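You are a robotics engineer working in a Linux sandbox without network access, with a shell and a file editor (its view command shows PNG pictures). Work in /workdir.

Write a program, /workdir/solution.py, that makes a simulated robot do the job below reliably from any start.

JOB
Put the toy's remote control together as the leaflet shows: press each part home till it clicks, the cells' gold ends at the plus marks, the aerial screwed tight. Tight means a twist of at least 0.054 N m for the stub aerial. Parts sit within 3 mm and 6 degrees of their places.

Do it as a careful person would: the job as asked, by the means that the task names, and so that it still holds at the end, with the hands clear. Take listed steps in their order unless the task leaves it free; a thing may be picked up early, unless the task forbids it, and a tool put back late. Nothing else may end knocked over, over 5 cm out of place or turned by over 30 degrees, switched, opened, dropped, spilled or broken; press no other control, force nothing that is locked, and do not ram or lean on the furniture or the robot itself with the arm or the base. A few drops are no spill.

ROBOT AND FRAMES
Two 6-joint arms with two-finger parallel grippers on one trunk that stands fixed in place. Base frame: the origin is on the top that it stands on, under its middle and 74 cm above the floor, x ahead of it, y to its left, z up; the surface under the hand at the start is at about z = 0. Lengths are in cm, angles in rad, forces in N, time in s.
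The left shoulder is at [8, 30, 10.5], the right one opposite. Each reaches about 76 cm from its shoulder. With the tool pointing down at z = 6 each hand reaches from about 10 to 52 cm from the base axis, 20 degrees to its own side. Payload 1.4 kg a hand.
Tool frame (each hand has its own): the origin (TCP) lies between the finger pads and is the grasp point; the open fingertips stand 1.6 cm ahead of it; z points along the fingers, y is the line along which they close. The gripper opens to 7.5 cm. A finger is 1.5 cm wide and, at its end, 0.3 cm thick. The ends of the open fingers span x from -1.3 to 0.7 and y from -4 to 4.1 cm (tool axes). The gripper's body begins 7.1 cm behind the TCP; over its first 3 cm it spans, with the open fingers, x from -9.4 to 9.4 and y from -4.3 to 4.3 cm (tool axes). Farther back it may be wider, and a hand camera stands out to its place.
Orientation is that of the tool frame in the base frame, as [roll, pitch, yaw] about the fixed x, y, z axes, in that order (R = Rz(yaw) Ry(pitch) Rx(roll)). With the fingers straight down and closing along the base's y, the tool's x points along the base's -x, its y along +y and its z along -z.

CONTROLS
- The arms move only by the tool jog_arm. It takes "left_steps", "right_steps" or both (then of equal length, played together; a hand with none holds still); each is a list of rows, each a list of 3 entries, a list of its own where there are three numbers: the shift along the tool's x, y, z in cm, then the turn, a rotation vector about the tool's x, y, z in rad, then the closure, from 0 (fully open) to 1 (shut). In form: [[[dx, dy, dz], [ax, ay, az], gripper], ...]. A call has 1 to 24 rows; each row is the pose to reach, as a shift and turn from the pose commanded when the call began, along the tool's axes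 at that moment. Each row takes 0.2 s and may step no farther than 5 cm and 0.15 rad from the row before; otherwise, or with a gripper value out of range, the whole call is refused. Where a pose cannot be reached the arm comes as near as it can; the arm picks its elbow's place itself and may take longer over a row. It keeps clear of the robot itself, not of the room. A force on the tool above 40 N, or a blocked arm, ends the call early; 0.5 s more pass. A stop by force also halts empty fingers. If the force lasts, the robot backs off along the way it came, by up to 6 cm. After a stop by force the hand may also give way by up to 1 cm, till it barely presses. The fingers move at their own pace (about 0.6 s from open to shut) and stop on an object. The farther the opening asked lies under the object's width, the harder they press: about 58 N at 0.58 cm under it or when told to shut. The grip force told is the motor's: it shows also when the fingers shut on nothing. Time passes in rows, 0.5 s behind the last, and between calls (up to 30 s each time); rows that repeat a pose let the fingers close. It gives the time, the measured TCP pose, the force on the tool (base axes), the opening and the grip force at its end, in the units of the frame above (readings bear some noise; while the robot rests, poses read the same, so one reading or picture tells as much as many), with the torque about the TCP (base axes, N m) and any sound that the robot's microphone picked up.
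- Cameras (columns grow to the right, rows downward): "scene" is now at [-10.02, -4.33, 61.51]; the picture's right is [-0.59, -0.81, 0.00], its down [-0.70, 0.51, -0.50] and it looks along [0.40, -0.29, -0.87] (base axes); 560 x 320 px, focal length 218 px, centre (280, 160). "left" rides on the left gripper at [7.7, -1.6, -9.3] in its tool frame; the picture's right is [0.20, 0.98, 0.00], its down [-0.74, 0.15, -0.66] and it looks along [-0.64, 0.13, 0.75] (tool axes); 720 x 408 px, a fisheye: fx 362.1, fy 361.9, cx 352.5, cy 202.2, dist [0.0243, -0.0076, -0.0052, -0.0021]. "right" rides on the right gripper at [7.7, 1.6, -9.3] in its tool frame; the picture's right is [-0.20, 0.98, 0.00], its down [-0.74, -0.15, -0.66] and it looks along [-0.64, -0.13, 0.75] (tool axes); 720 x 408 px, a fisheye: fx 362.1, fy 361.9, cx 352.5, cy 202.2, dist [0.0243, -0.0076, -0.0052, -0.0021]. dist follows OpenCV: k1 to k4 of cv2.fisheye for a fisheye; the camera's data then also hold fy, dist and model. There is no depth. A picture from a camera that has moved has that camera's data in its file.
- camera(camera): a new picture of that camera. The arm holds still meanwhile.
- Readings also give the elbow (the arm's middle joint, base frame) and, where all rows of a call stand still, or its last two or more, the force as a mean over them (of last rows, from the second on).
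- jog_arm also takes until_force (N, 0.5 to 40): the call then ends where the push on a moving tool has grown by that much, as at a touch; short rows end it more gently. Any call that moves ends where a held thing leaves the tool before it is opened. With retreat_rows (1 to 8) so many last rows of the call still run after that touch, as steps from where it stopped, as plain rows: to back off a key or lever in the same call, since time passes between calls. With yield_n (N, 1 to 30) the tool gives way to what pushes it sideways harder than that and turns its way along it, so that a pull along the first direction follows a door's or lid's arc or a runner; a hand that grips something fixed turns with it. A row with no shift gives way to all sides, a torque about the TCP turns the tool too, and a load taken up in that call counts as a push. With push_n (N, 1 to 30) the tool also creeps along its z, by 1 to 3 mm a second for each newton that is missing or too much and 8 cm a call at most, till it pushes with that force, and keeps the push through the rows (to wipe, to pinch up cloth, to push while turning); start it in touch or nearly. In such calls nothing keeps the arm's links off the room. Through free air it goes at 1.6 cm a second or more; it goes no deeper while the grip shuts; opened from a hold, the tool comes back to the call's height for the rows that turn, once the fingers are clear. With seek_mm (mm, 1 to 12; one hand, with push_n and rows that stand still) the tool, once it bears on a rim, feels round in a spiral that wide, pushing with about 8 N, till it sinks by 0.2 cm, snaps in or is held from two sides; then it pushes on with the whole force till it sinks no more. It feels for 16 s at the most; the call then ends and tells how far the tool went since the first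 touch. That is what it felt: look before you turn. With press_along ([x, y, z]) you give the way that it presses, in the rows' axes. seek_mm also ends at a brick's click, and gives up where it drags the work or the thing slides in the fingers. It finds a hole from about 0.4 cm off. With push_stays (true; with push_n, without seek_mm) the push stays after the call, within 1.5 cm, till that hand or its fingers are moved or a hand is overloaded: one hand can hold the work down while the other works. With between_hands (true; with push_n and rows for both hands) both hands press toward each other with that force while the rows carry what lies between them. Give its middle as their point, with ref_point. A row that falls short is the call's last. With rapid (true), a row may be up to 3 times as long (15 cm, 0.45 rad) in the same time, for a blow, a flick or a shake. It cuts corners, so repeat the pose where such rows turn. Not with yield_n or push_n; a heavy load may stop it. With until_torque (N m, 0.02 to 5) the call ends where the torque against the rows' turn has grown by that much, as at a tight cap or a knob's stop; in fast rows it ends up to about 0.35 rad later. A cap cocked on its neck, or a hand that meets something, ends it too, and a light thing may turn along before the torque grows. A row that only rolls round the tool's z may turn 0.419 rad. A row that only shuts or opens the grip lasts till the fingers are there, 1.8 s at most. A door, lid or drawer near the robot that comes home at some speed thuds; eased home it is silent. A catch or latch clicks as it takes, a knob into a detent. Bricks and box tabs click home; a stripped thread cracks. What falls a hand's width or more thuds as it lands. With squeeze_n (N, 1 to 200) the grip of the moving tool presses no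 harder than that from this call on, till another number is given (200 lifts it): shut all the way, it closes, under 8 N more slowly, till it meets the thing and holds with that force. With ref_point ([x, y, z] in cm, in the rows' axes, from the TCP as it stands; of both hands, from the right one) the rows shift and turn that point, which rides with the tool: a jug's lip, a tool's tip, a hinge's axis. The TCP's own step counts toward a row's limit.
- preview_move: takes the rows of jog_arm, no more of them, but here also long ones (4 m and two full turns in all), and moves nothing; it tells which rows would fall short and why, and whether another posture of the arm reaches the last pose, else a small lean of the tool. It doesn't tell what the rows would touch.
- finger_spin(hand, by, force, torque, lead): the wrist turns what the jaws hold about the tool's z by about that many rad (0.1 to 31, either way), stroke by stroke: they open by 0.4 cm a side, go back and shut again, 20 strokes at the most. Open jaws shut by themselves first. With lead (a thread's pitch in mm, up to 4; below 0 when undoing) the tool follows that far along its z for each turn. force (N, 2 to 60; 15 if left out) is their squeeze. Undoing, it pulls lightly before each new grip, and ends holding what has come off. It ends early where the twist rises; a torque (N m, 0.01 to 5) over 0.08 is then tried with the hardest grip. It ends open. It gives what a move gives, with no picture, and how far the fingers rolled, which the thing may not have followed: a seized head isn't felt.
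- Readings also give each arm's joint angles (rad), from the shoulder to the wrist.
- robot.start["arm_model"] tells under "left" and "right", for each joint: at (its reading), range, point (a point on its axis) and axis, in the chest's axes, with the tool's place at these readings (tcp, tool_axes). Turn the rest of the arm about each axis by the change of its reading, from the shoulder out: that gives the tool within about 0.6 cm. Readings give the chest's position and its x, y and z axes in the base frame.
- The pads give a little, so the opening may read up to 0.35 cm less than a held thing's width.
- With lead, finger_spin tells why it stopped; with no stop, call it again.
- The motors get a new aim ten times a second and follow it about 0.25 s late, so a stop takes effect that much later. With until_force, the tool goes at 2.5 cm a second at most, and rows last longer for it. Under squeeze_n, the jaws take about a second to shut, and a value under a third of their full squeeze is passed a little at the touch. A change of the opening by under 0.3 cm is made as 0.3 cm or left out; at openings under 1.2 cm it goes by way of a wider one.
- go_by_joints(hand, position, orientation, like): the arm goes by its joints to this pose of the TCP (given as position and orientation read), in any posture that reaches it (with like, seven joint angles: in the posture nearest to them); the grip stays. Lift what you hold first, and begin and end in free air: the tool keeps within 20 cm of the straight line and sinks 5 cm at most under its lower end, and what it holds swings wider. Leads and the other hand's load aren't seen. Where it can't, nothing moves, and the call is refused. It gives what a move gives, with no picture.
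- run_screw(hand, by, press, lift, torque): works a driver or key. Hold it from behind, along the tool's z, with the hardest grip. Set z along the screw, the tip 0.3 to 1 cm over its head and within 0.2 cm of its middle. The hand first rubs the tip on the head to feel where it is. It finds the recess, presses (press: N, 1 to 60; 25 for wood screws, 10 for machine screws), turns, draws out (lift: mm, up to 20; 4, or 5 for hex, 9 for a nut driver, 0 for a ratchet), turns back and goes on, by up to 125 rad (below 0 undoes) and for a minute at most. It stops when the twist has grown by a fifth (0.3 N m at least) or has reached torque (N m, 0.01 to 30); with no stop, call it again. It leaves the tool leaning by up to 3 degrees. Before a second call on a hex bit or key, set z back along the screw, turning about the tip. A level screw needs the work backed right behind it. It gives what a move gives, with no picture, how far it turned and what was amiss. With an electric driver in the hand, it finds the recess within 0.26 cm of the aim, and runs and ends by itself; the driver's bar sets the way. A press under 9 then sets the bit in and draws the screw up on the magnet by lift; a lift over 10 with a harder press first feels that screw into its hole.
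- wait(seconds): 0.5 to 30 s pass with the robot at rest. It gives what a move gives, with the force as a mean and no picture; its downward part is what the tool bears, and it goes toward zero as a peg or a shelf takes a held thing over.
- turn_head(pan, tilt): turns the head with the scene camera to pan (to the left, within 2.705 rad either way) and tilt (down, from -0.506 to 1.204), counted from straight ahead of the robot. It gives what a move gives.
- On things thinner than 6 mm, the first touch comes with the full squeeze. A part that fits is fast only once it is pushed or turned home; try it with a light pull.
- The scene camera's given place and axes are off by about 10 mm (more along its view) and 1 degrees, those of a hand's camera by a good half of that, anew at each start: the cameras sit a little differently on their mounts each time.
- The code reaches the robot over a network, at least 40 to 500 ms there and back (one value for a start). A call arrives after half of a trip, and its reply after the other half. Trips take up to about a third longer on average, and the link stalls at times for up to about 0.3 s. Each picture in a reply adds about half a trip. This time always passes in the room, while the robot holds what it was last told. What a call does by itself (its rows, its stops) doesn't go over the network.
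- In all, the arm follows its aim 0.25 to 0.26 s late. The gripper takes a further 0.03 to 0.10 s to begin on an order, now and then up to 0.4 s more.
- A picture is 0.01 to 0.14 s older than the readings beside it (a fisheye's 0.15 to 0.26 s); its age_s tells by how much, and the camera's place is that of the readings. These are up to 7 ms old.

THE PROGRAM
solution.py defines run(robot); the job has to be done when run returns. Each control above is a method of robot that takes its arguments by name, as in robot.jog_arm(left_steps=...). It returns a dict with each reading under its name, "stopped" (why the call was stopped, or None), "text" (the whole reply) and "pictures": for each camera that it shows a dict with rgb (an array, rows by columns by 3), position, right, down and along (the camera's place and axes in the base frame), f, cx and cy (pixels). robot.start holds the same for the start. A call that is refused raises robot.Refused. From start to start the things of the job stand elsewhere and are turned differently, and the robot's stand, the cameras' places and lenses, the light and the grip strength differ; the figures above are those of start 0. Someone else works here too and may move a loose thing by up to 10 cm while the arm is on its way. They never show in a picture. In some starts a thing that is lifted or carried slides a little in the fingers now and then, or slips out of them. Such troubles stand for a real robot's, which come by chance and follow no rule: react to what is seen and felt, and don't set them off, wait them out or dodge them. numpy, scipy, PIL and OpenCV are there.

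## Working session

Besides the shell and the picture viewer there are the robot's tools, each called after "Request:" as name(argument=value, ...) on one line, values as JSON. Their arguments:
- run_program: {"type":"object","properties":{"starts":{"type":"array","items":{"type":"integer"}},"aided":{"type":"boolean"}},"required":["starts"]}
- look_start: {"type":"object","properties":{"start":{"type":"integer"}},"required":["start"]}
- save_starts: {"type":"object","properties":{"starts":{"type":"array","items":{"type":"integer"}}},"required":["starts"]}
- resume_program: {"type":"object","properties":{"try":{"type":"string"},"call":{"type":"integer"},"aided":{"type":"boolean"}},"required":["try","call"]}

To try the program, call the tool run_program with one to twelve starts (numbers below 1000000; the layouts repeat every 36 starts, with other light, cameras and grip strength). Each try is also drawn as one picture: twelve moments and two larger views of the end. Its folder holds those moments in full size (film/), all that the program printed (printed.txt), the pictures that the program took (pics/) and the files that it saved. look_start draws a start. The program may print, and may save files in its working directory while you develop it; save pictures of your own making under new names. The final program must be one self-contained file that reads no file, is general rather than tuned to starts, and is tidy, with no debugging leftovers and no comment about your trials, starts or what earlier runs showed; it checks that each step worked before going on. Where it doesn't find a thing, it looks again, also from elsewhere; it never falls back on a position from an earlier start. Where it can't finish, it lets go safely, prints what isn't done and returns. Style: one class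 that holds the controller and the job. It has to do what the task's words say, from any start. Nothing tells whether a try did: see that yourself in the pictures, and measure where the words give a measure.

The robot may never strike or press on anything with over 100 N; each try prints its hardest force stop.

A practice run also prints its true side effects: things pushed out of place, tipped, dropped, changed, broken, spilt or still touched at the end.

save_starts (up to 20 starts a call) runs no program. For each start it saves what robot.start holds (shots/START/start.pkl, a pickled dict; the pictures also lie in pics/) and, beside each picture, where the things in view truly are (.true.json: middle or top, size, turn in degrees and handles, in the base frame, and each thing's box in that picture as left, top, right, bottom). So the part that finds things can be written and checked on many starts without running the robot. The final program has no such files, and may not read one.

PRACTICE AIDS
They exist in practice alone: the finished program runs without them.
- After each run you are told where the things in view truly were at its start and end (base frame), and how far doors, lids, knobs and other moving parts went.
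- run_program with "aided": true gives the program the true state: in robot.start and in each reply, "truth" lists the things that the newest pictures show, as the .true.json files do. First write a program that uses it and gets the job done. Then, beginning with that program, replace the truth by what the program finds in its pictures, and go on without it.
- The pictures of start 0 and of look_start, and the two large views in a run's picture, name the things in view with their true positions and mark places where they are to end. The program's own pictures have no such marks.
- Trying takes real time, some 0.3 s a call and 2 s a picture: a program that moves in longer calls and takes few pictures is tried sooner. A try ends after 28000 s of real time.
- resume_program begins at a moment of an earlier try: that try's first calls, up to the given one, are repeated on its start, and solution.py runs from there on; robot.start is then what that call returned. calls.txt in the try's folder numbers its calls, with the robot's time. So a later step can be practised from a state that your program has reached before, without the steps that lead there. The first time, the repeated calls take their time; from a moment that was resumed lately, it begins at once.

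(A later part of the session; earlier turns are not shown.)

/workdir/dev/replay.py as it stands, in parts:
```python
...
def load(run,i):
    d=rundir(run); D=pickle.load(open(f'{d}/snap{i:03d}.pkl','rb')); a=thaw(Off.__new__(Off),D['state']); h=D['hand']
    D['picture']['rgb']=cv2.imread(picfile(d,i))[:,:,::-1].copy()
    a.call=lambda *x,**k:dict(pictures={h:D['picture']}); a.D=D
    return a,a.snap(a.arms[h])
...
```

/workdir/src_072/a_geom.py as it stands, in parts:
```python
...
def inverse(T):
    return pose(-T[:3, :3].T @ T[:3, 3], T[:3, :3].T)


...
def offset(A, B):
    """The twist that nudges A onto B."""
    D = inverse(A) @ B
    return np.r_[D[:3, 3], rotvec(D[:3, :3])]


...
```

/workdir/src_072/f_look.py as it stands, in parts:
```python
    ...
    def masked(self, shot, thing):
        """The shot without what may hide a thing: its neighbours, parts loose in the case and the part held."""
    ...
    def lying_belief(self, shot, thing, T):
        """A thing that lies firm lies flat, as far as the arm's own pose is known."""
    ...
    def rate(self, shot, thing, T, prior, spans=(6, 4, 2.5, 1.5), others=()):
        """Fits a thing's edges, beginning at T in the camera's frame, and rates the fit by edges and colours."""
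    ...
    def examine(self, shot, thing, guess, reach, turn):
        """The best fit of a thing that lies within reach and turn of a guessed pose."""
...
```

View /workdir/pics/m.png

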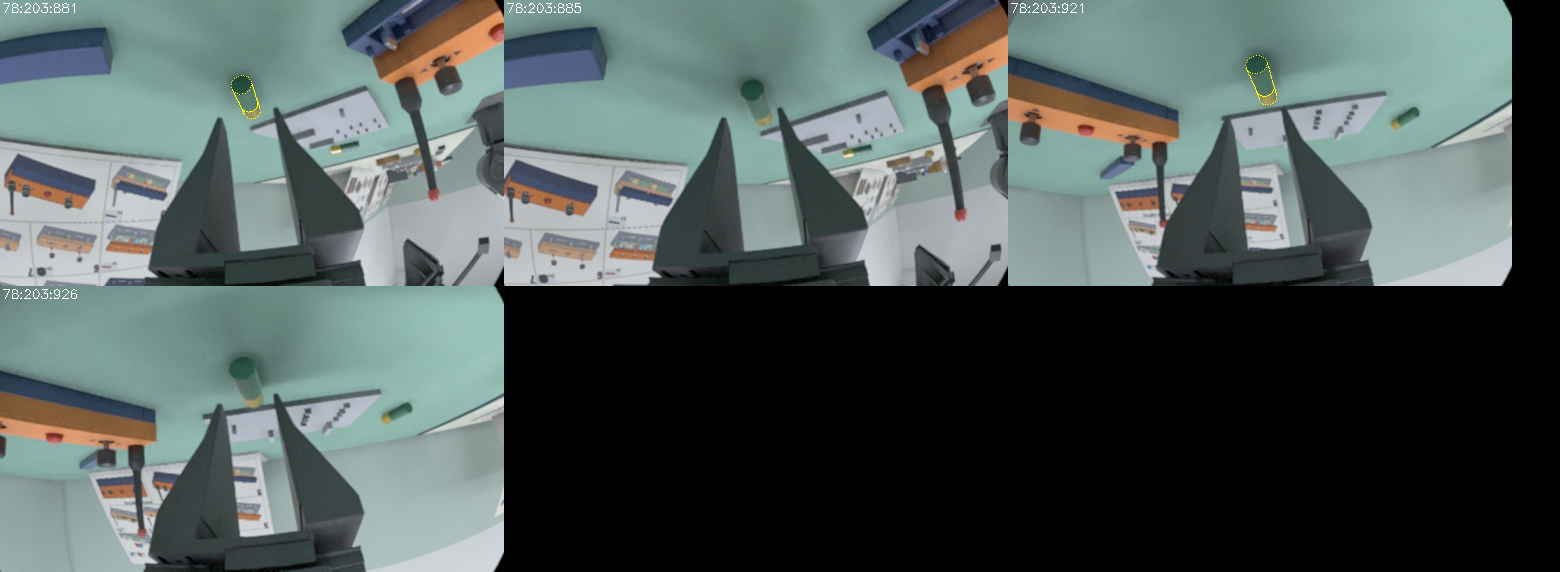

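```bash
cd /workdir && export OMP_NUM_THREADS=1 && cat src/g_plan.py; cat > /tmp/t.py <<'E'
exec(open('/workdir/dev/replay.py').read())
for i in (885,926,1007,1042,1080,1143,1202):
    a,s=load('78:203',i); c=[t for t in a.things if t.name=='cell' and t.place is not None][0]
    r=a.examine(a.masked(s,c),c,c.pose,1.5,0.2); T=inverse(s.camera)@c.pose
    r0=a.rate(a.masked(s,c),c,T,a.lying_belief(s,c,T))
    print(i,[ (round(x.quality,2),round(x.score,2),x.count,offset(T,x.pose)[:3].round(2).tolist()) for x in (r0,r)])
E
python /tmp/t.py
```

```text
    # ------------------------------------------------------------ planning

    def awkwardness(self, arm, tools, opening, skip, lift=4.5, back=False):
        """What it costs to come to each tool pose, from above or along the fingers; infinite where that can't be done.

        Poses like those in which the present step has gone wrong cost more. The fingers may brush what lies beside a
        part that is astray.
        """
        stack = np.stack([withdrawn(tools, distance, back) for distance in (0, lift / 3, lift)])
        joints = backward(arm, stack)
        slack = leeway(arm, joints).min(0)
        costs = np.where(slack > 0.03, 4 * np.maximum(0.2 - slack, 0), np.inf)
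        able = np.isfinite(costs)
        if able.any():
            room, near, fenced = [gaps.reshape(3, -1).min(0) for gaps in self.clearance(
                arm, joints[:, able].reshape(-1, 6), opening, skip, load=False, partner=False)]
            least = -0.6 if any(t.astray for t in skip) else 0.08
            crowding = 0.5 * np.maximum(3.2 - room, 0) ** 2 + 2.5 * np.maximum(2 - fenced, 0)
            crowding += 2 * np.maximum(0.6 - near, 0) + 12 * np.maximum(-near, 0)
            costs[able] += np.where((room > 0.7) & (near > least) & (fenced > -1), crowding, np.inf)
        for hand, tool in self.shunned:
            costs += (hand == arm.hand) * np.exp(-(((tools - tool) / (0.6, 0.6, 0.6, 10)) ** 2).sum((1, 2)))
        return costs

    def pick_options(self, thing):
        """For each arm and hold: the cost of taking a thing where it lies, the opening and the tool's pose on it.

        The more often the step has gone wrong, the more of the choice is left to chance.
        """
        holds = GRASPS[thing.name]
        wide, narrow = np.minimum(holds[0].width + np.array([holds[0].spare, 0.75]), 7.5)
        support = self.support(thing, thing.pose[:2, 3])
        skip = [thing, self.rest] if support.raised else [thing]
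        styles = [(wide, 0, 0, 0), (narrow, 0, 0, 0.4), (narrow, 0.7, 0, 3), (narrow, -0.7, 0, 3)]
        if thing.astray:
            styles += [(narrow, slant, lift, 0.5 + 3 * lift) for slant in (0, 0.3, -0.3) for lift in (0, 0.2)]
        costs, openings, approaches = [], [], []
        for opening, slant, lift, extra in styles:
            sink = 0.15 * (thing.name == "cell" and not support.firm)
            tools = shifted(np.array([slanted(hold, slant, opening) for hold in holds]), (lift - sink) * EZ)
            extra = extra + self.random.uniform(0, 0.6 * len(self.shunned), len(tools))
            costs.append([self.awkwardness(arm, thing.pose @ tools, opening, skip, thing.kind.lift, not support.raised)
                          + extra for arm in self.arms.values()])
            openings.append(opening)
            approaches.append(tools)
        best = np.argmin(costs, 0)
        return Rec(costs=np.min(costs, 0) + [hold.cost for hold in holds], openings=np.array(openings)[best],
                   approaches=np.array(approaches)[best, np.arange(len(holds))])

    def place_costs(self, thing, goals, skip=(), suits=None):
        """For each goal, arm and hold: the cost of setting a thing there; suits rates the tool poses for an arm."""
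        holds = GRASPS[thing.name]
        tools = (np.asarray(goals)[:, None] @ np.array([hold.tool for hold in holds])).reshape(-1, 4, 4)
        costs = []
        for arm in self.arms.values():
            extra = suits(arm, tools) if suits else np.zeros(len(tools))
            able = np.isfinite(extra)
            extra[able] += self.awkwardness(arm, tools[able], holds[0].width + 0.6, [thing, *skip])
            costs.append(extra.reshape(len(goals), -1))
        return np.stack(costs, 1)

    def plan(self, thing, picks, places):
        """The cheapest way to take a thing straight to one of the goals that the costs of places are for."""
        totals = picks.costs + places
        goal, arm, hold = np.unravel_index(totals.argmin(), totals.shape)
        return Rec(arm=self.arms[HANDS[arm]], hold=GRASPS[thing.name][hold], goal=goal, cost=totals.min(),
                   pick=(arm, hold), opening=picks.openings[arm, hold], approach=picks.approaches[arm, hold])

    def allowed(self, thing, plan):
        """Close to the robot itself, asks it whether the arm may come to the planned hold."""
        arm, back = plan.arm, not self.support(thing, thing.pose[:2, 3]).raised
        joints = backward(arm, np.array([withdrawn(thing.pose @ plan.approach, distance, back)
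                                         for distance in (thing.kind.lift, 2.2, -0.2)]))
        if self.clearance(arm, joints, plan.opening)[2].min() > 4:
            return True
        self.set_opening(arm, plan.opening)
        self.make_room(arm, np.linspace(self.joints(arm), joints[0], 4))
        path = self.way(arm, joints[0])
        if path is None:
            return False
        poses = forward(arm, np.vstack([path[np.linspace(0, len(path) - 1, 16).astype(int)], joints[1:]]) - arm.bias)
        reply = self.call("preview_move", **self.steps(arm, [offset(poses[0], row) for row in poses[1:]]))
        return "every row is in reach" in reply["text"]

    def free_spots(self, thing, near=(24, 0), margin=2.5):
        """Spots on the bare table, the best first, each as the poses in which the thing has room there."""
        grid = lattice(np.eye(3), (14, 44, 0), (7, 22, 0)) + (26, 0, 0)
        poses = np.array([[flat(x, y, thing.kind.stand, yaw) for yaw in ROUND] for x, y, _ in grid])
        body = lattice(np.eye(3), (thing.kind.high - thing.kind.low) / 2, (4, 1, 0)) + thing.kind.middle
        points = carry_all(poses, body) * (1, 1, 0)
        gaps = box_gaps([column(*box) for box in self.boxes([thing]) + self.room + self.stand], points).min(-1)
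        costs = np.linalg.norm(grid[:, :2] - near, axis=1) + 2 * np.maximum(margin + 3 - gaps.max(1), 0)
        return [poses[k][gaps[k] > margin] for k in np.argsort(costs) if gaps[k].max() > margin]

    def relay(self, thing, picks, onward):
        """The best plan for setting a thing down where a hand can take it on; onward are the costs from there."""
        plans, tried = [], []
        for poses in self.free_spots(thing):
            if len(tried) == 14 or plans and plans[0].cost < 0.4 * len(tried) + 2 + picks.costs.min():
                break
            if all(np.linalg.norm(poses[0][:2, 3] - spot) > 5 for spot in tried):
                tried.append(poses[0][:2, 3])
                there = self.place_costs(thing, poses)
                further = (there + onward + [hold.cost for hold in GRASPS[thing.name]]).min((1, 2))
                plan = self.plan(thing, picks, there + np.minimum(further, 20)[:, None, None])
                plan.spot = poses[plan.goal]
                plans = sorted(plans + [plan], key=lambda p: p.cost)
        if not plans or not np.isfinite(plans[0].cost):
            raise RuntimeError(f"no hand can take the {thing.name}")
        return plans[0]

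    def choose(self, thing, places, patience):
        """The plan for the next pick: straight to a goal, or else to a spot on the table."""
        picks = self.pick_options(thing)
        for _ in range(25):
            plan = self.plan(thing, picks, places)
            plan.spot = None
            if plan.cost >= places.min() + patience or not self.support(thing, thing.pose[:2, 3]).firm:
                plan = self.relay(thing, picks, places.min(0))
            self.trace("plan", (thing.name, plan.arm.hand, plan.cost, places.min(), None if plan.spot is None else plan.spot[:2, 3]))
            if self.allowed(thing, plan):
                return plan
            picks.costs[plan.pick] = np.inf
        raise RuntimeError(f"no hand may take the {thing.name}")

    def fetch(self, thing, goals, skip=(), suits=None, extra=0.0):
        """Takes a thing so that it can be brought to one of the goals, by way of the table if need be."""
        name, places = thing.name, self.place_costs(thing, goals, skip, suits) + np.reshape(extra, (-1, 1, 1))
        if not np.isfinite(places.min()):
            raise RuntimeError(f"no hand reaches the place for the {name}")
        for patience in (2.5, 5, 50, 50):
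            plan = self.choose(thing, places, patience)
            self.pick(thing, plan)
            if plan.spot is None:
                return plan
            self.set_down(plan.arm, plan.spot)
            self.find(thing)
            if thing.name != name:
                break
        raise RuntimeError(f"the {name} can't be taken to its place")
885 [(np.float64(0.53), np.float64(0.28), np.int64(98), [-0.09, 0.23, 0.08]), (np.float64(0.53), np.float64(0.28), np.int64(99), [-0.09, 0.23, 0.08])]
926 [(np.float64(0.59), np.float64(0.29), np.int64(119), [-0.2, -0.0, 0.24]), (np.float64(0.61), np.float64(0.28), np.int64(122), [-0.18, -0.0, 0.23])]
1007 [(np.float64(0.17), np.float64(-0.17), np.int64(29), [-0.43, -0.05, 0.14]), (np.float64(0.57), np.float64(0.26), np.int64(95), [1.29, -0.09, 0.26])]
1042 [(np.float64(0.58), np.float64(0.29), np.int64(110), [-0.15, -0.13, 0.06]), (np.float64(0.58), np.float64(0.29), np.int64(110), [-0.15, -0.13, 0.06])]
1080 [(np.float64(0.54), np.float64(0.2), np.int64(109), [-0.15, 0.1, 0.15]), (np.float64(0.55), np.float64(0.2), np.int64(110), [-0.16, 0.1, 0.15])]
1143 [(np.float64(0.57), np.float64(0.28), np.int64(110), [-0.16, 0.03, 0.14]), (np.float64(0.57), np.float64(0.28), np.int64(110), [-0.16, 0.03, 0.14])]
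1202 [(np.float64(0.56), np.float64(0.3), np.int64(113), [-0.29, -0.2, 0.1]), (np.float64(0.56), np.float64(0.29), np.int64(114), [-0.28, -0.2, 0.1])]
```

```bash
cd /workdir && wc -l src/*.py && cat final.sh mk.sh && cat src/f_look.py
```

```text
   229 src/a_geom.py
   227 src/b_parts.py
   237 src/c_vision.py
   207 src/d_arm.py
   254 src/e_motion.py
   314 src/f_look.py
   141 src/g_plan.py
   436 src/h_handle.py
   162 src/i_find.py
   264 src/j_job.py
  2471 total
#!/bin/sh
# builds the clean solution.py from src
cd /workdir
cat src/[a-y]_*.py | grep -v '^ *self\.trace(' | python -c "
import sys,re
s=sys.stdin.read()
s=s.replace('except RuntimeError as trouble:\n                self.free_hands()','except RuntimeError:\n                self.free_hands()')
s=re.sub(r'\n{4,}','\n\n\n',s)
assert 'trace' not in s
open('solution.py','w').write(s)"
python -c "import ast;ast.parse(open('solution.py').read())"
awk 'length>120' solution.py | wc -l; wc -l solution.py
#!/bin/sh
cd /workdir; cat src/[a-y]_*.py dev/devcls.py "$1" > solution.py; shift
[ -n "$1" ] && python -c "import base64,zlib,sys;print('\nSTATE =',[base64.b64encode(zlib.compress(open(f,'rb').read())) for f in sys.argv[1:]])" "$@" >> solution.py
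python -c "import ast;ast.parse(open('solution.py').read())"

    # ------------------------------------------------------------ looking with the hands

    def calibrate_camera(self, arm):
        """Finds where the camera sits on its hand from the outline of the open fingers."""
        picture = self.call("camera", camera=arm.hand)["pictures"][arm.hand]
        arm.white = table_colour(picture)
        given = inverse(camera_of(picture)) @ tool_of(self.reading, arm.hand)
        shot = develop(picture, arm.white, None)
        shot.hidden[335:] = True
        fingers = finger_solids(self.opening(arm))
        _, guess = search(shot, fingers, [DARK], given, lattice(np.eye(3), (1.2, 1.2, 1.6), (6, 6, 4)), count=600)
        result = fit([(shot, fingers, [])], guess, belief(given, [0.5, 0.5, 0.6] + [0.012] * 3), (10, 7, 5, 3, 2, 1.5))
        arm.mount = inverse(result.pose)
        if result.quality < 0.55 and len(self.shunned) < 4:
            raise RuntimeError(f"the {arm.hand} fingers can't be made out")

    def snap(self, arm):
        """A new picture; its floor is set to the height of the thing in view once the fingers have felt that."""
        picture = self.call("camera", camera=arm.hand)["pictures"][arm.hand]
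        shot = develop(picture, arm.white, self.tool(arm) @ arm.mount)
        shot.arm, shot.joints, shot.floor = arm, self.joints(arm) - arm.bias, None
        shot.fingers = finger_solids(self.opening(arm)), inverse(arm.mount)
        shot.hidden = paint(shot, *shot.fingers)
        shot.hidden[392:] = True
        shot.hidden[345:, :290] = shot.hidden[345:, 420:] = True
        return shot

    def solids(self, thing):
        """A thing's solids; the case's include what sits fast in it."""
        if thing is not self.case:
            return thing.kind.solids
        return sum([moved(t.seated, t.kind.solids) for t in self.things if t.fast], thing.kind.solids)

    def masked(self, shot, thing):
        """The shot without what may hide a thing: its neighbours, parts loose in the case and the part held."""
        view = inverse(shot.camera)
        hidden = shot.hidden.copy()
        for t in self.things:
            if t is thing or t.pose is None or t.fast or t is self.rest or t is self.case:
                continue
            vague = t.seated is not None or t.tumbled and thing is self.case
            if t is shot.arm.held:
                hidden |= paint(shot, t.kind.solids, inverse(shot.arm.mount) @ t.in_tool, 1)
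            elif t.holder is None and t.kind is not thing.kind and (t.trust > SURE or vague):
                hidden |= paint(shot, t.kind.solids, view @ t.pose, 9 if vague else 1)
        return Rec(**dict(vars(shot), hidden=hidden))

    def beyond(self, thing, spot):
        """How far a spot lies outside a thing, as seen from above."""
        if thing.pose is None or thing.holder is not None:
            return np.inf
        return box_gaps([column(thing.pose, thing.kind.low, thing.kind.high)], np.array([(*spot[:2], 0)]))[0]

    def support(self, thing, spot):
        """The height at which a thing lies at a spot. It is not firm when astray, nor is a cell at the rest's edge."""
        gap = np.inf if thing.name in LARGE else self.beyond(self.rest, spot)
        perched = thing.name == "cell" and -0.8 < gap < 2.9
        raised = 0.45 if perched else (gap < 0) * (1.5 if thing.name == "board" else REST_TOP)
        if thing.astray and self.beyond(self.case, spot) < 1.5:
            raised = 2.65 if self.face.fast and self.beyond(self.face, spot) < 0.3 else 1.5
        return Rec(height=thing.kind.stand + raised, raised=raised > 0, firm=not (perched or thing.astray))

    def lying_belief(self, shot, thing, T):
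        """A thing that lies firm lies flat, as far as the arm's own pose is known."""
        world = shot.camera @ T
        support = self.support(thing, world[:2, 3])
        height = world[2, 3] if thing.astray else support.height if shot.floor is None else shot.floor
        level = flat(*world[:2, 3], height, yaw_of(world))
        J = np.kron(np.eye(2), level[:3, :3].T) @ sensitivity(shot.arm, shot.joints + shot.arm.bias, world[:3, 3])
        own = [3, 3, 0.15, 0.01, 0.01, 0.5] if support.firm else [3, 3, 0.15, 0.01, 0.15, 0.5]
        if thing.astray:
            own[2:5] = 0.8, 0.2, 0.2
        if shot.floor is not None:
            J[2], own[2] = 0, 0.02
        spread = J @ shot.arm.spread @ J.T + np.diag(np.square(own))
        return Rec(pose=inverse(shot.camera) @ level, information=np.linalg.inv(spread), rise=np.sqrt(spread[2, 2]))

    def remote_in(self, shot):
        return [(self.solids(self.case), inverse(shot.camera) @ self.case.pose)]

    def rate(self, shot, thing, T, prior, spans=(6, 4, 2.5, 1.5), others=()):
        """Fits a thing's edges, beginning at T in the camera's frame, and rates the fit by edges and colours."""
        solids = self.solids(thing)
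        result = fit([(shot, solids, others)], T, prior, spans)
        probes = probes_of(solids, result.pose, 2000, others)
        result.score = likeness(shot, probes, thing.kind.colours, result.pose[None], 0.05)[0]
        result.merit = result.score + result.quality if result.count > 15 else 0.0
        result.trust = result.merit * result.count / (result.count + 15)
        return result

    def examine(self, shot, thing, guess, reach, turn):
        """The best fit of a thing that lies within reach and turn of a guessed pose."""
        solids, colours, period = self.solids(thing), thing.kind.colours, thing.kind.period
        view = inverse(shot.camera)
        T = view @ guess
        others = self.remote_in(shot) if thing.astray else []
        results = [self.rate(shot, thing, T, self.lying_belief(shot, thing, T), others=others)] if turn < 1 else []
        if results and results[0].quality > 0.72 and results[0].score > 0.5:
            return results[0]
        axes = np.c_[view[:3, :2], unit(T[:3, 3]) / abs(view[:3, 2] @ unit(T[:3, 3]))]
        rise = self.lying_belief(shot, thing, T).rise
        size = (thing.kind.high - thing.kind.low)[:2].max()
        step = 0.09 if size > 10 else 0.26
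        count = int(min(turn, period / 2) / step)
        turns = np.arange(-count, count + 1) * step
        _, T = search(shot, solids, colours, T, lattice(axes, (reach, reach, 0), (6, 6, 0)), turns)
        if thing.astray:
            results.append(self.rate(shot, thing, T, self.lying_belief(shot, thing, T), others=others))
        for flip in (0, PI) if count * step > 2 and size > 4 else (0,):
            shifts = lattice(axes, (reach / 5, reach / 5, 1.5 * rise), (4, 4, 2 if rise > 0.3 else 0))
            _, fine = search(shot, solids, colours, T @ flat(0, 0, 0, flip), shifts,
                             np.array([0, -1, 1]) * step / 3 if period else (0,), 500)
            results.append(self.rate(shot, thing, fine, self.lying_belief(shot, thing, fine), others=others))
        return max(results, key=lambda result: result.merit)

    def rivals(self, shot, thing, T):
        """The other small things that are taken to lie where this one would, at that pose in the camera's frame."""
        middle, twins = carry(shot.camera @ T, thing.kind.middle), max(1.4, np.linalg.norm(T[:3, 3]) / 12)
        others = [t for t in self.things[len(LARGE):] if t is not thing and t.pose is not None and t.holder is None]
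        gaps = [np.linalg.norm((carry(t.pose, t.kind.middle) - middle)[:2]) for t in others]
        return [t for t, gap in zip(others, gaps) if thing.name not in LARGE and (
            gap < twins if upright(t.name) == upright(thing.name) else gap < 1.4 and t.seated is None)]

    def plausible(self, shot, thing, T):
        """Tells whether a thing can lie at that pose in the camera's frame, and is not just a bit of the remote."""
        middle = carry(shot.camera @ T, thing.kind.middle)
        if not self.may_lie(middle[None])[0]:
            return False
        if not thing.astray:
            return not (thing.tumbled and thing.handled and self.beyond(self.case, middle) < -0.3)
        points = carry(T, probes_of(thing.kind.solids, T, 300).points)
        rows, columns, _ = look_up(shot, project(shot.lens, points))
        own = sum(shot.odds[colour, rows, columns] for colour in thing.kind.colours)
        alike = [NAVY, PALE, DARK, STEEL] if thing.kind.colours == [DARK] else thing.kind.colours
        behind = np.isin(cast(self.remote_in(shot), unit(points))[1], alike)
        borne = any(self.beyond(t, middle) < thing.kind.high[0] + 0.5 for t in self.things if t is not thing)
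        return borne and 0.3 < middle[2] < 8 and (thing.name in LARGE or own @ behind < 0.65 * own.sum())

    def candidates(self, shot, thing, reach, turn, anywhere):
        """The good fits of a thing near where it was last seen, else anywhere in the picture."""
        def good(result):
            clear = result.quality > 0.45 and result.score > 0.25 and result.merit > 0.9
            if not (clear or result.quality > 0.62 and result.count > 200):
                return False
            return self.plausible(shot, thing, result.pose) and not any(
                upright(t.name) == upright(thing.name) or t.trust > result.trust
                for t in self.rivals(shot, thing, result.pose))

        view, results = self.masked(shot, thing), []
        if thing.tumbled and thing.pose is not None:
            height = max(self.support(thing, thing.pose[:2, 3]).height, thing.astray * thing.pose[2, 3])
            guess = flat(*thing.pose[:2, 3], height, yaw_of(thing.pose))
            results = [self.examine(view, thing, guess, *scope) for scope in ((1.0, 0.2), (reach, PI))]
        elif thing.pose is not None:
            results = [self.examine(view, thing, thing.pose, reach, turn if thing.trust else PI)]
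        results = [result for result in results if good(result)]
        if anywhere and not any(result.merit > 1.2 for result in results):
            reach = 0.6 + (thing.kind.high - thing.kind.low).max() / 4
            others = [self.examine(view, thing, guess, reach, PI) for guess in self.patches(view, thing)[:4]]
            least = max([result.merit + 0.15 for result in results], default=1.05)
            results += [result for result in others if good(result) and result.merit > least and result.quality > 0.5]
        return results

    def locate(self, shot, thing, reach=1.5, turn=0.2, anywhere=False):
        """Finds a thing in a picture and notes its pose; for one that has tumbled, each way of lying is tried."""
        known = thing.name, thing.astray
        names = [name for name in KINDS if upright(name) == upright(thing.name)]
        if thing.astray or thing.tumbled and thing.handled:
            self.locate(shot, self.case)
        forms = [(name, astray) for name in names for astray in (False, True) if thing.handled or not astray]
        found = []
        for name, astray in forms if thing.tumbled else [known]:
            reshape(thing, name, astray)
            for result in self.candidates(shot, thing, reach, turn, anywhere):
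                inside = thing.tumbled and self.beyond(self.case, (shot.camera @ result.pose)[:2, 3]) < 0
                doubt = 0.2 * (astray != inside) + 0.05 * (name != known[0])
                found.append((result.merit - doubt, (name, astray), result))
        _, form, best = max(found, key=lambda entry: entry[0], default=(0, known, None))
        reshape(thing, *form)
        if best is not None:
            if thing.name == "face cover" and self.end_for_end(shot, best.pose):
                turned = best.pose @ flat(0, 0, 0, PI)
                best = self.rate(self.masked(shot, thing), thing, turned, self.lying_belief(shot, thing, turned))
            self.note(shot, thing, best)
        return best

    def blocked(self, shot, boxes):
        """The pixels that show the robot or one of the boxes."""
        view = inverse(shot.camera)
        mask = paint(shot, [box_solid(*box) for box in boxes + self.stand], view, 0)
        for arm in self.arms.values():
            centres, radii = self.balls(arm, self.joints(arm))
            own = arm is getattr(shot, "arm", None)
            for centre, radius in list(zip(carry(view, centres), radii))[:(arm.links < 2).sum() if own else None]:
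                if centre[2] > radius:
                    distance = centre[2] if shot.lens.dist is None else np.linalg.norm(centre)
                    size = radius * shot.lens.focal[0] / distance
                    mask |= np.linalg.norm(pixel_grid(shot.lens) - project(shot.lens, centre), axis=2) < 0.85 * size
        return mask

    def patches(self, shot, thing):
        """Poses at the patches of a thing's colours and about its size, the likeliest first.

        The outlines of the robot and the leaflet are known only roughly, so patches are taken with and without them.
        """
        extent = thing.kind.high - thing.kind.low
        blocked = self.blocked(shot, self.room[:2])
        core = distance_transform_edt(blocked) > 22
        hidden = shot.hidden
        if thing is not self.case and not thing.astray and self.case.pose is not None:
            hidden = hidden | paint(shot, *self.remote_in(shot)[0], 3)
        found = []
        for mask, doubt in ((hidden | blocked, 0), (hidden, 0.4)):
            for pixels in blobs(Rec(odds=shot.odds, hidden=mask), thing.kind.colours, 40):
                middle = thing.kind.low[2] + 0.45 * extent[2]
                spot = on_plane(shot.lens, shot.camera, pixels.mean(0), middle + thing.kind.stand)
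                spot = on_plane(shot.lens, shot.camera, pixels.mean(0), middle + self.support(thing, spot).height)
                distance = np.linalg.norm(spot - shot.camera[:3, 3])
                share = len(pixels) * (distance / shot.lens.focal[0]) ** 2 / (extent[0] * extent[1])
                away = 0 if thing.pose is None else np.linalg.norm(spot[:2] - thing.pose[:2, 3])
                free = self.may_lie(spot[None])[0] and core[tuple(pixels.T[::-1])].mean() < 0.5
                fresh = all(np.linalg.norm(guess[:2, 3] - spot[:2]) > 0.7 for _, guess in found)
                if 0.25 < share < 3.5 and distance < 55 and away < 22 and free and fresh:
                    guess = flat(*spot[:2], self.support(thing, spot).height)
                    found.append((abs(np.log(share)) + away / 8 + doubt, guess))
        return [guess for _, guess in sorted(found, key=lambda entry: entry[0])]

    def has_moved(self, thing, seen, variances):
        turn = wrap(yaw_of(seen) - yaw_of(thing.pose), thing.kind.period) if thing.name in LARGE else 0
        shift = np.linalg.norm(seen[:2, 3] - thing.pose[:2, 3])
        return shift > 0.8 + 2 * np.sqrt(variances[:2].sum()) or abs(turn) > 0.03 + 3 * np.sqrt(variances[5])

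    def note(self, shot, thing, result):
        """Takes a sighting into the things' poses and into the arm's calibration."""
        arm = shot.arm
        seen = shot.camera @ result.pose
        J = sensitivity(arm, shot.joints + arm.bias, seen[:3, 3])
        if thing.group is None or self.has_moved(thing, seen, np.diag(J @ arm.spread @ J.T)):
            self.groups += 1
            thing.group, thing.trust = self.groups, 0.0
        for rival in self.rivals(shot, thing, result.pose):
            rival.pose = rival.group = None
        support = self.support(thing, seen[:2, 3])
        if result.quality > 0.55 and support.firm and not thing.tumbled and shot.floor is None and arm.held is None:
            noise = 4 * np.linalg.inv(result.information + 1e-3 * np.eye(6)) + np.diag([0.1] * 3 + [0.006] * 3) ** 2
            self.sightings = self.sightings[:48] + self.sightings[48:][-40:] + [Rec(
                hand=arm.hand, joints=shot.joints, in_tool=arm.mount @ result.pose, height=support.height,
                group=thing.group, information=np.linalg.inv(noise))]
            solve_errors(self.arms, self.sightings)
            shot.camera = forward(arm, shot.joints + arm.bias) @ arm.mount
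        self.put(thing, shot.camera @ result.pose)
        thing.trust = max(thing.trust, result.trust)
        if thing is self.case:
            self.read_marks(shot, result.pose)

    def read_marks(self, shot, T):
        """Adds up, for each cell's bay, how much redder its end towards the aerial is than the other."""
        spots = np.array([[(x + way, CELL_ROW, 0.27) for way in (1, -1)] for x in (2.81, -2.81)])
        patches = spots[:, :, None] + lattice(np.eye(3), (0.2, 0.2, 0), (1, 1, 0))
        rows, columns, shown = look_up(shot, project(shot.lens, carry(T, patches)))
        self.plus += (shot.odds[RED, rows, columns] * shown).mean(2) @ (1, -1)

    def end_for_end(self, shot, T):
        """Tells whether the face cover's arrows and its hole for the aerial show at the other end than in that pose."""
        marks = np.array([(6.83, 0, 1.44), (5.28, 0, 1.44), (2.92, 0, 1.44), (-4.1, 1.18, 1.44), (-4.1, -1.18, 1.44)])
        rows, columns, shown = look_up(shot, project(shot.lens, carry(T, np.array([marks, marks * (-1, -1, 1)]))))
        here, there = ((1 - shot.odds[ORANGE, rows, columns]) * shown).sum(1)
        return there > here + 0.5

    def put(self, thing, T):
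        thing.pose = T
        if thing is self.case:
            for part in self.things:
                if part.seated is not None:
                    part.pose = T @ part.seated

    def viewpoints(self, arm, point, distance, headings, leans):
        """Tool poses from which the camera has the point just beyond the fingertips."""
        sight = arm.mount[:3, :3] @ unit((0, -0.22, 1))
        bearing = np.arctan2(*(point - arm.points[0])[1::-1])
        poses = []
        for heading, lean in zip(headings, leans):
            turn = rotation(bearing * EZ) @ rotation((lean[0], -lean[1], 0)) @ rotation(heading * EZ) @ DOWN
            poses.append(pose(point - turn @ (sight * distance + arm.mount[:3, 3]), turn))
        return np.array(poses)

    def vantage(self, arm, point, distance=20, heading=0.0, lean=(0.0, 0.1)):
        """The clear pose for a look at the point that is nearest to the one asked, or None."""
        options = np.array([(h, side, ahead) for h in np.arange(-1.8, 1.9, 0.45) for side in (0, -0.3, 0.3, -0.6, 0.6)
                            for ahead in (-0.7, -0.5, -0.3, -0.1, 0.1, 0.3, 0.5, 0.75)])
        poses = self.viewpoints(arm, point, distance, options[:, 0], options[:, 1:])
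        joints = backward(arm, poses)
        room, near, fenced = self.clearance(arm, joints, partner=self.other(arm).held is not None)
        costs = 0.4 * abs(options[:, 0] - heading) + abs(options[:, 1:] - lean).sum(1) + 0.3 * np.maximum(3 - room, 0)
        costs[(leeway(arm, joints) < 0.05) | (room < 1.5) | (near < 1.5) | (fenced < 2.5)] = np.inf
        return poses[costs.argmin()] if np.isfinite(costs.min()) else None

    def measure_held(self, shot, loose=False):
        """Fits the pose of the part in the fingers, which is near its anchor unless it has slid."""
        arm = shot.arm
        part, view = arm.held, inverse(arm.mount)
        axes = view[:3, :3]
        T = view @ part.in_tool
        if not loose:
            pitch = 0.03 if part.kind.high[0] > 2 else 0.008
            prior = belief(view @ part.anchor, [0.15, 0.06, 0.02, 0.008, pitch, 0.012], axes)
            return self.rate(shot, part, T, prior, (4, 2.5, 1.5), self.remote_in(shot))
        if part.kind.high[0] > 2:
            shifts, sigmas = lattice(axes, (1.0, 0.1, 0.9), (8, 1, 6)), [0.5, 0.08, 0.5, 0.02, 0.2, 0.02]
        else:
            shifts, sigmas = lattice(axes, (0, 0.1, 0.8), (0, 1, 8)), [0.15, 0.08, 0.25, 0.02, 0.06, 0.02]
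        _, guess = search(shot, part.kind.solids, part.kind.colours, T, shifts)
        return self.rate(shot, part, guess, belief(T, sigmas, axes), (8, 6, 4, 2.5, 1.5))
```

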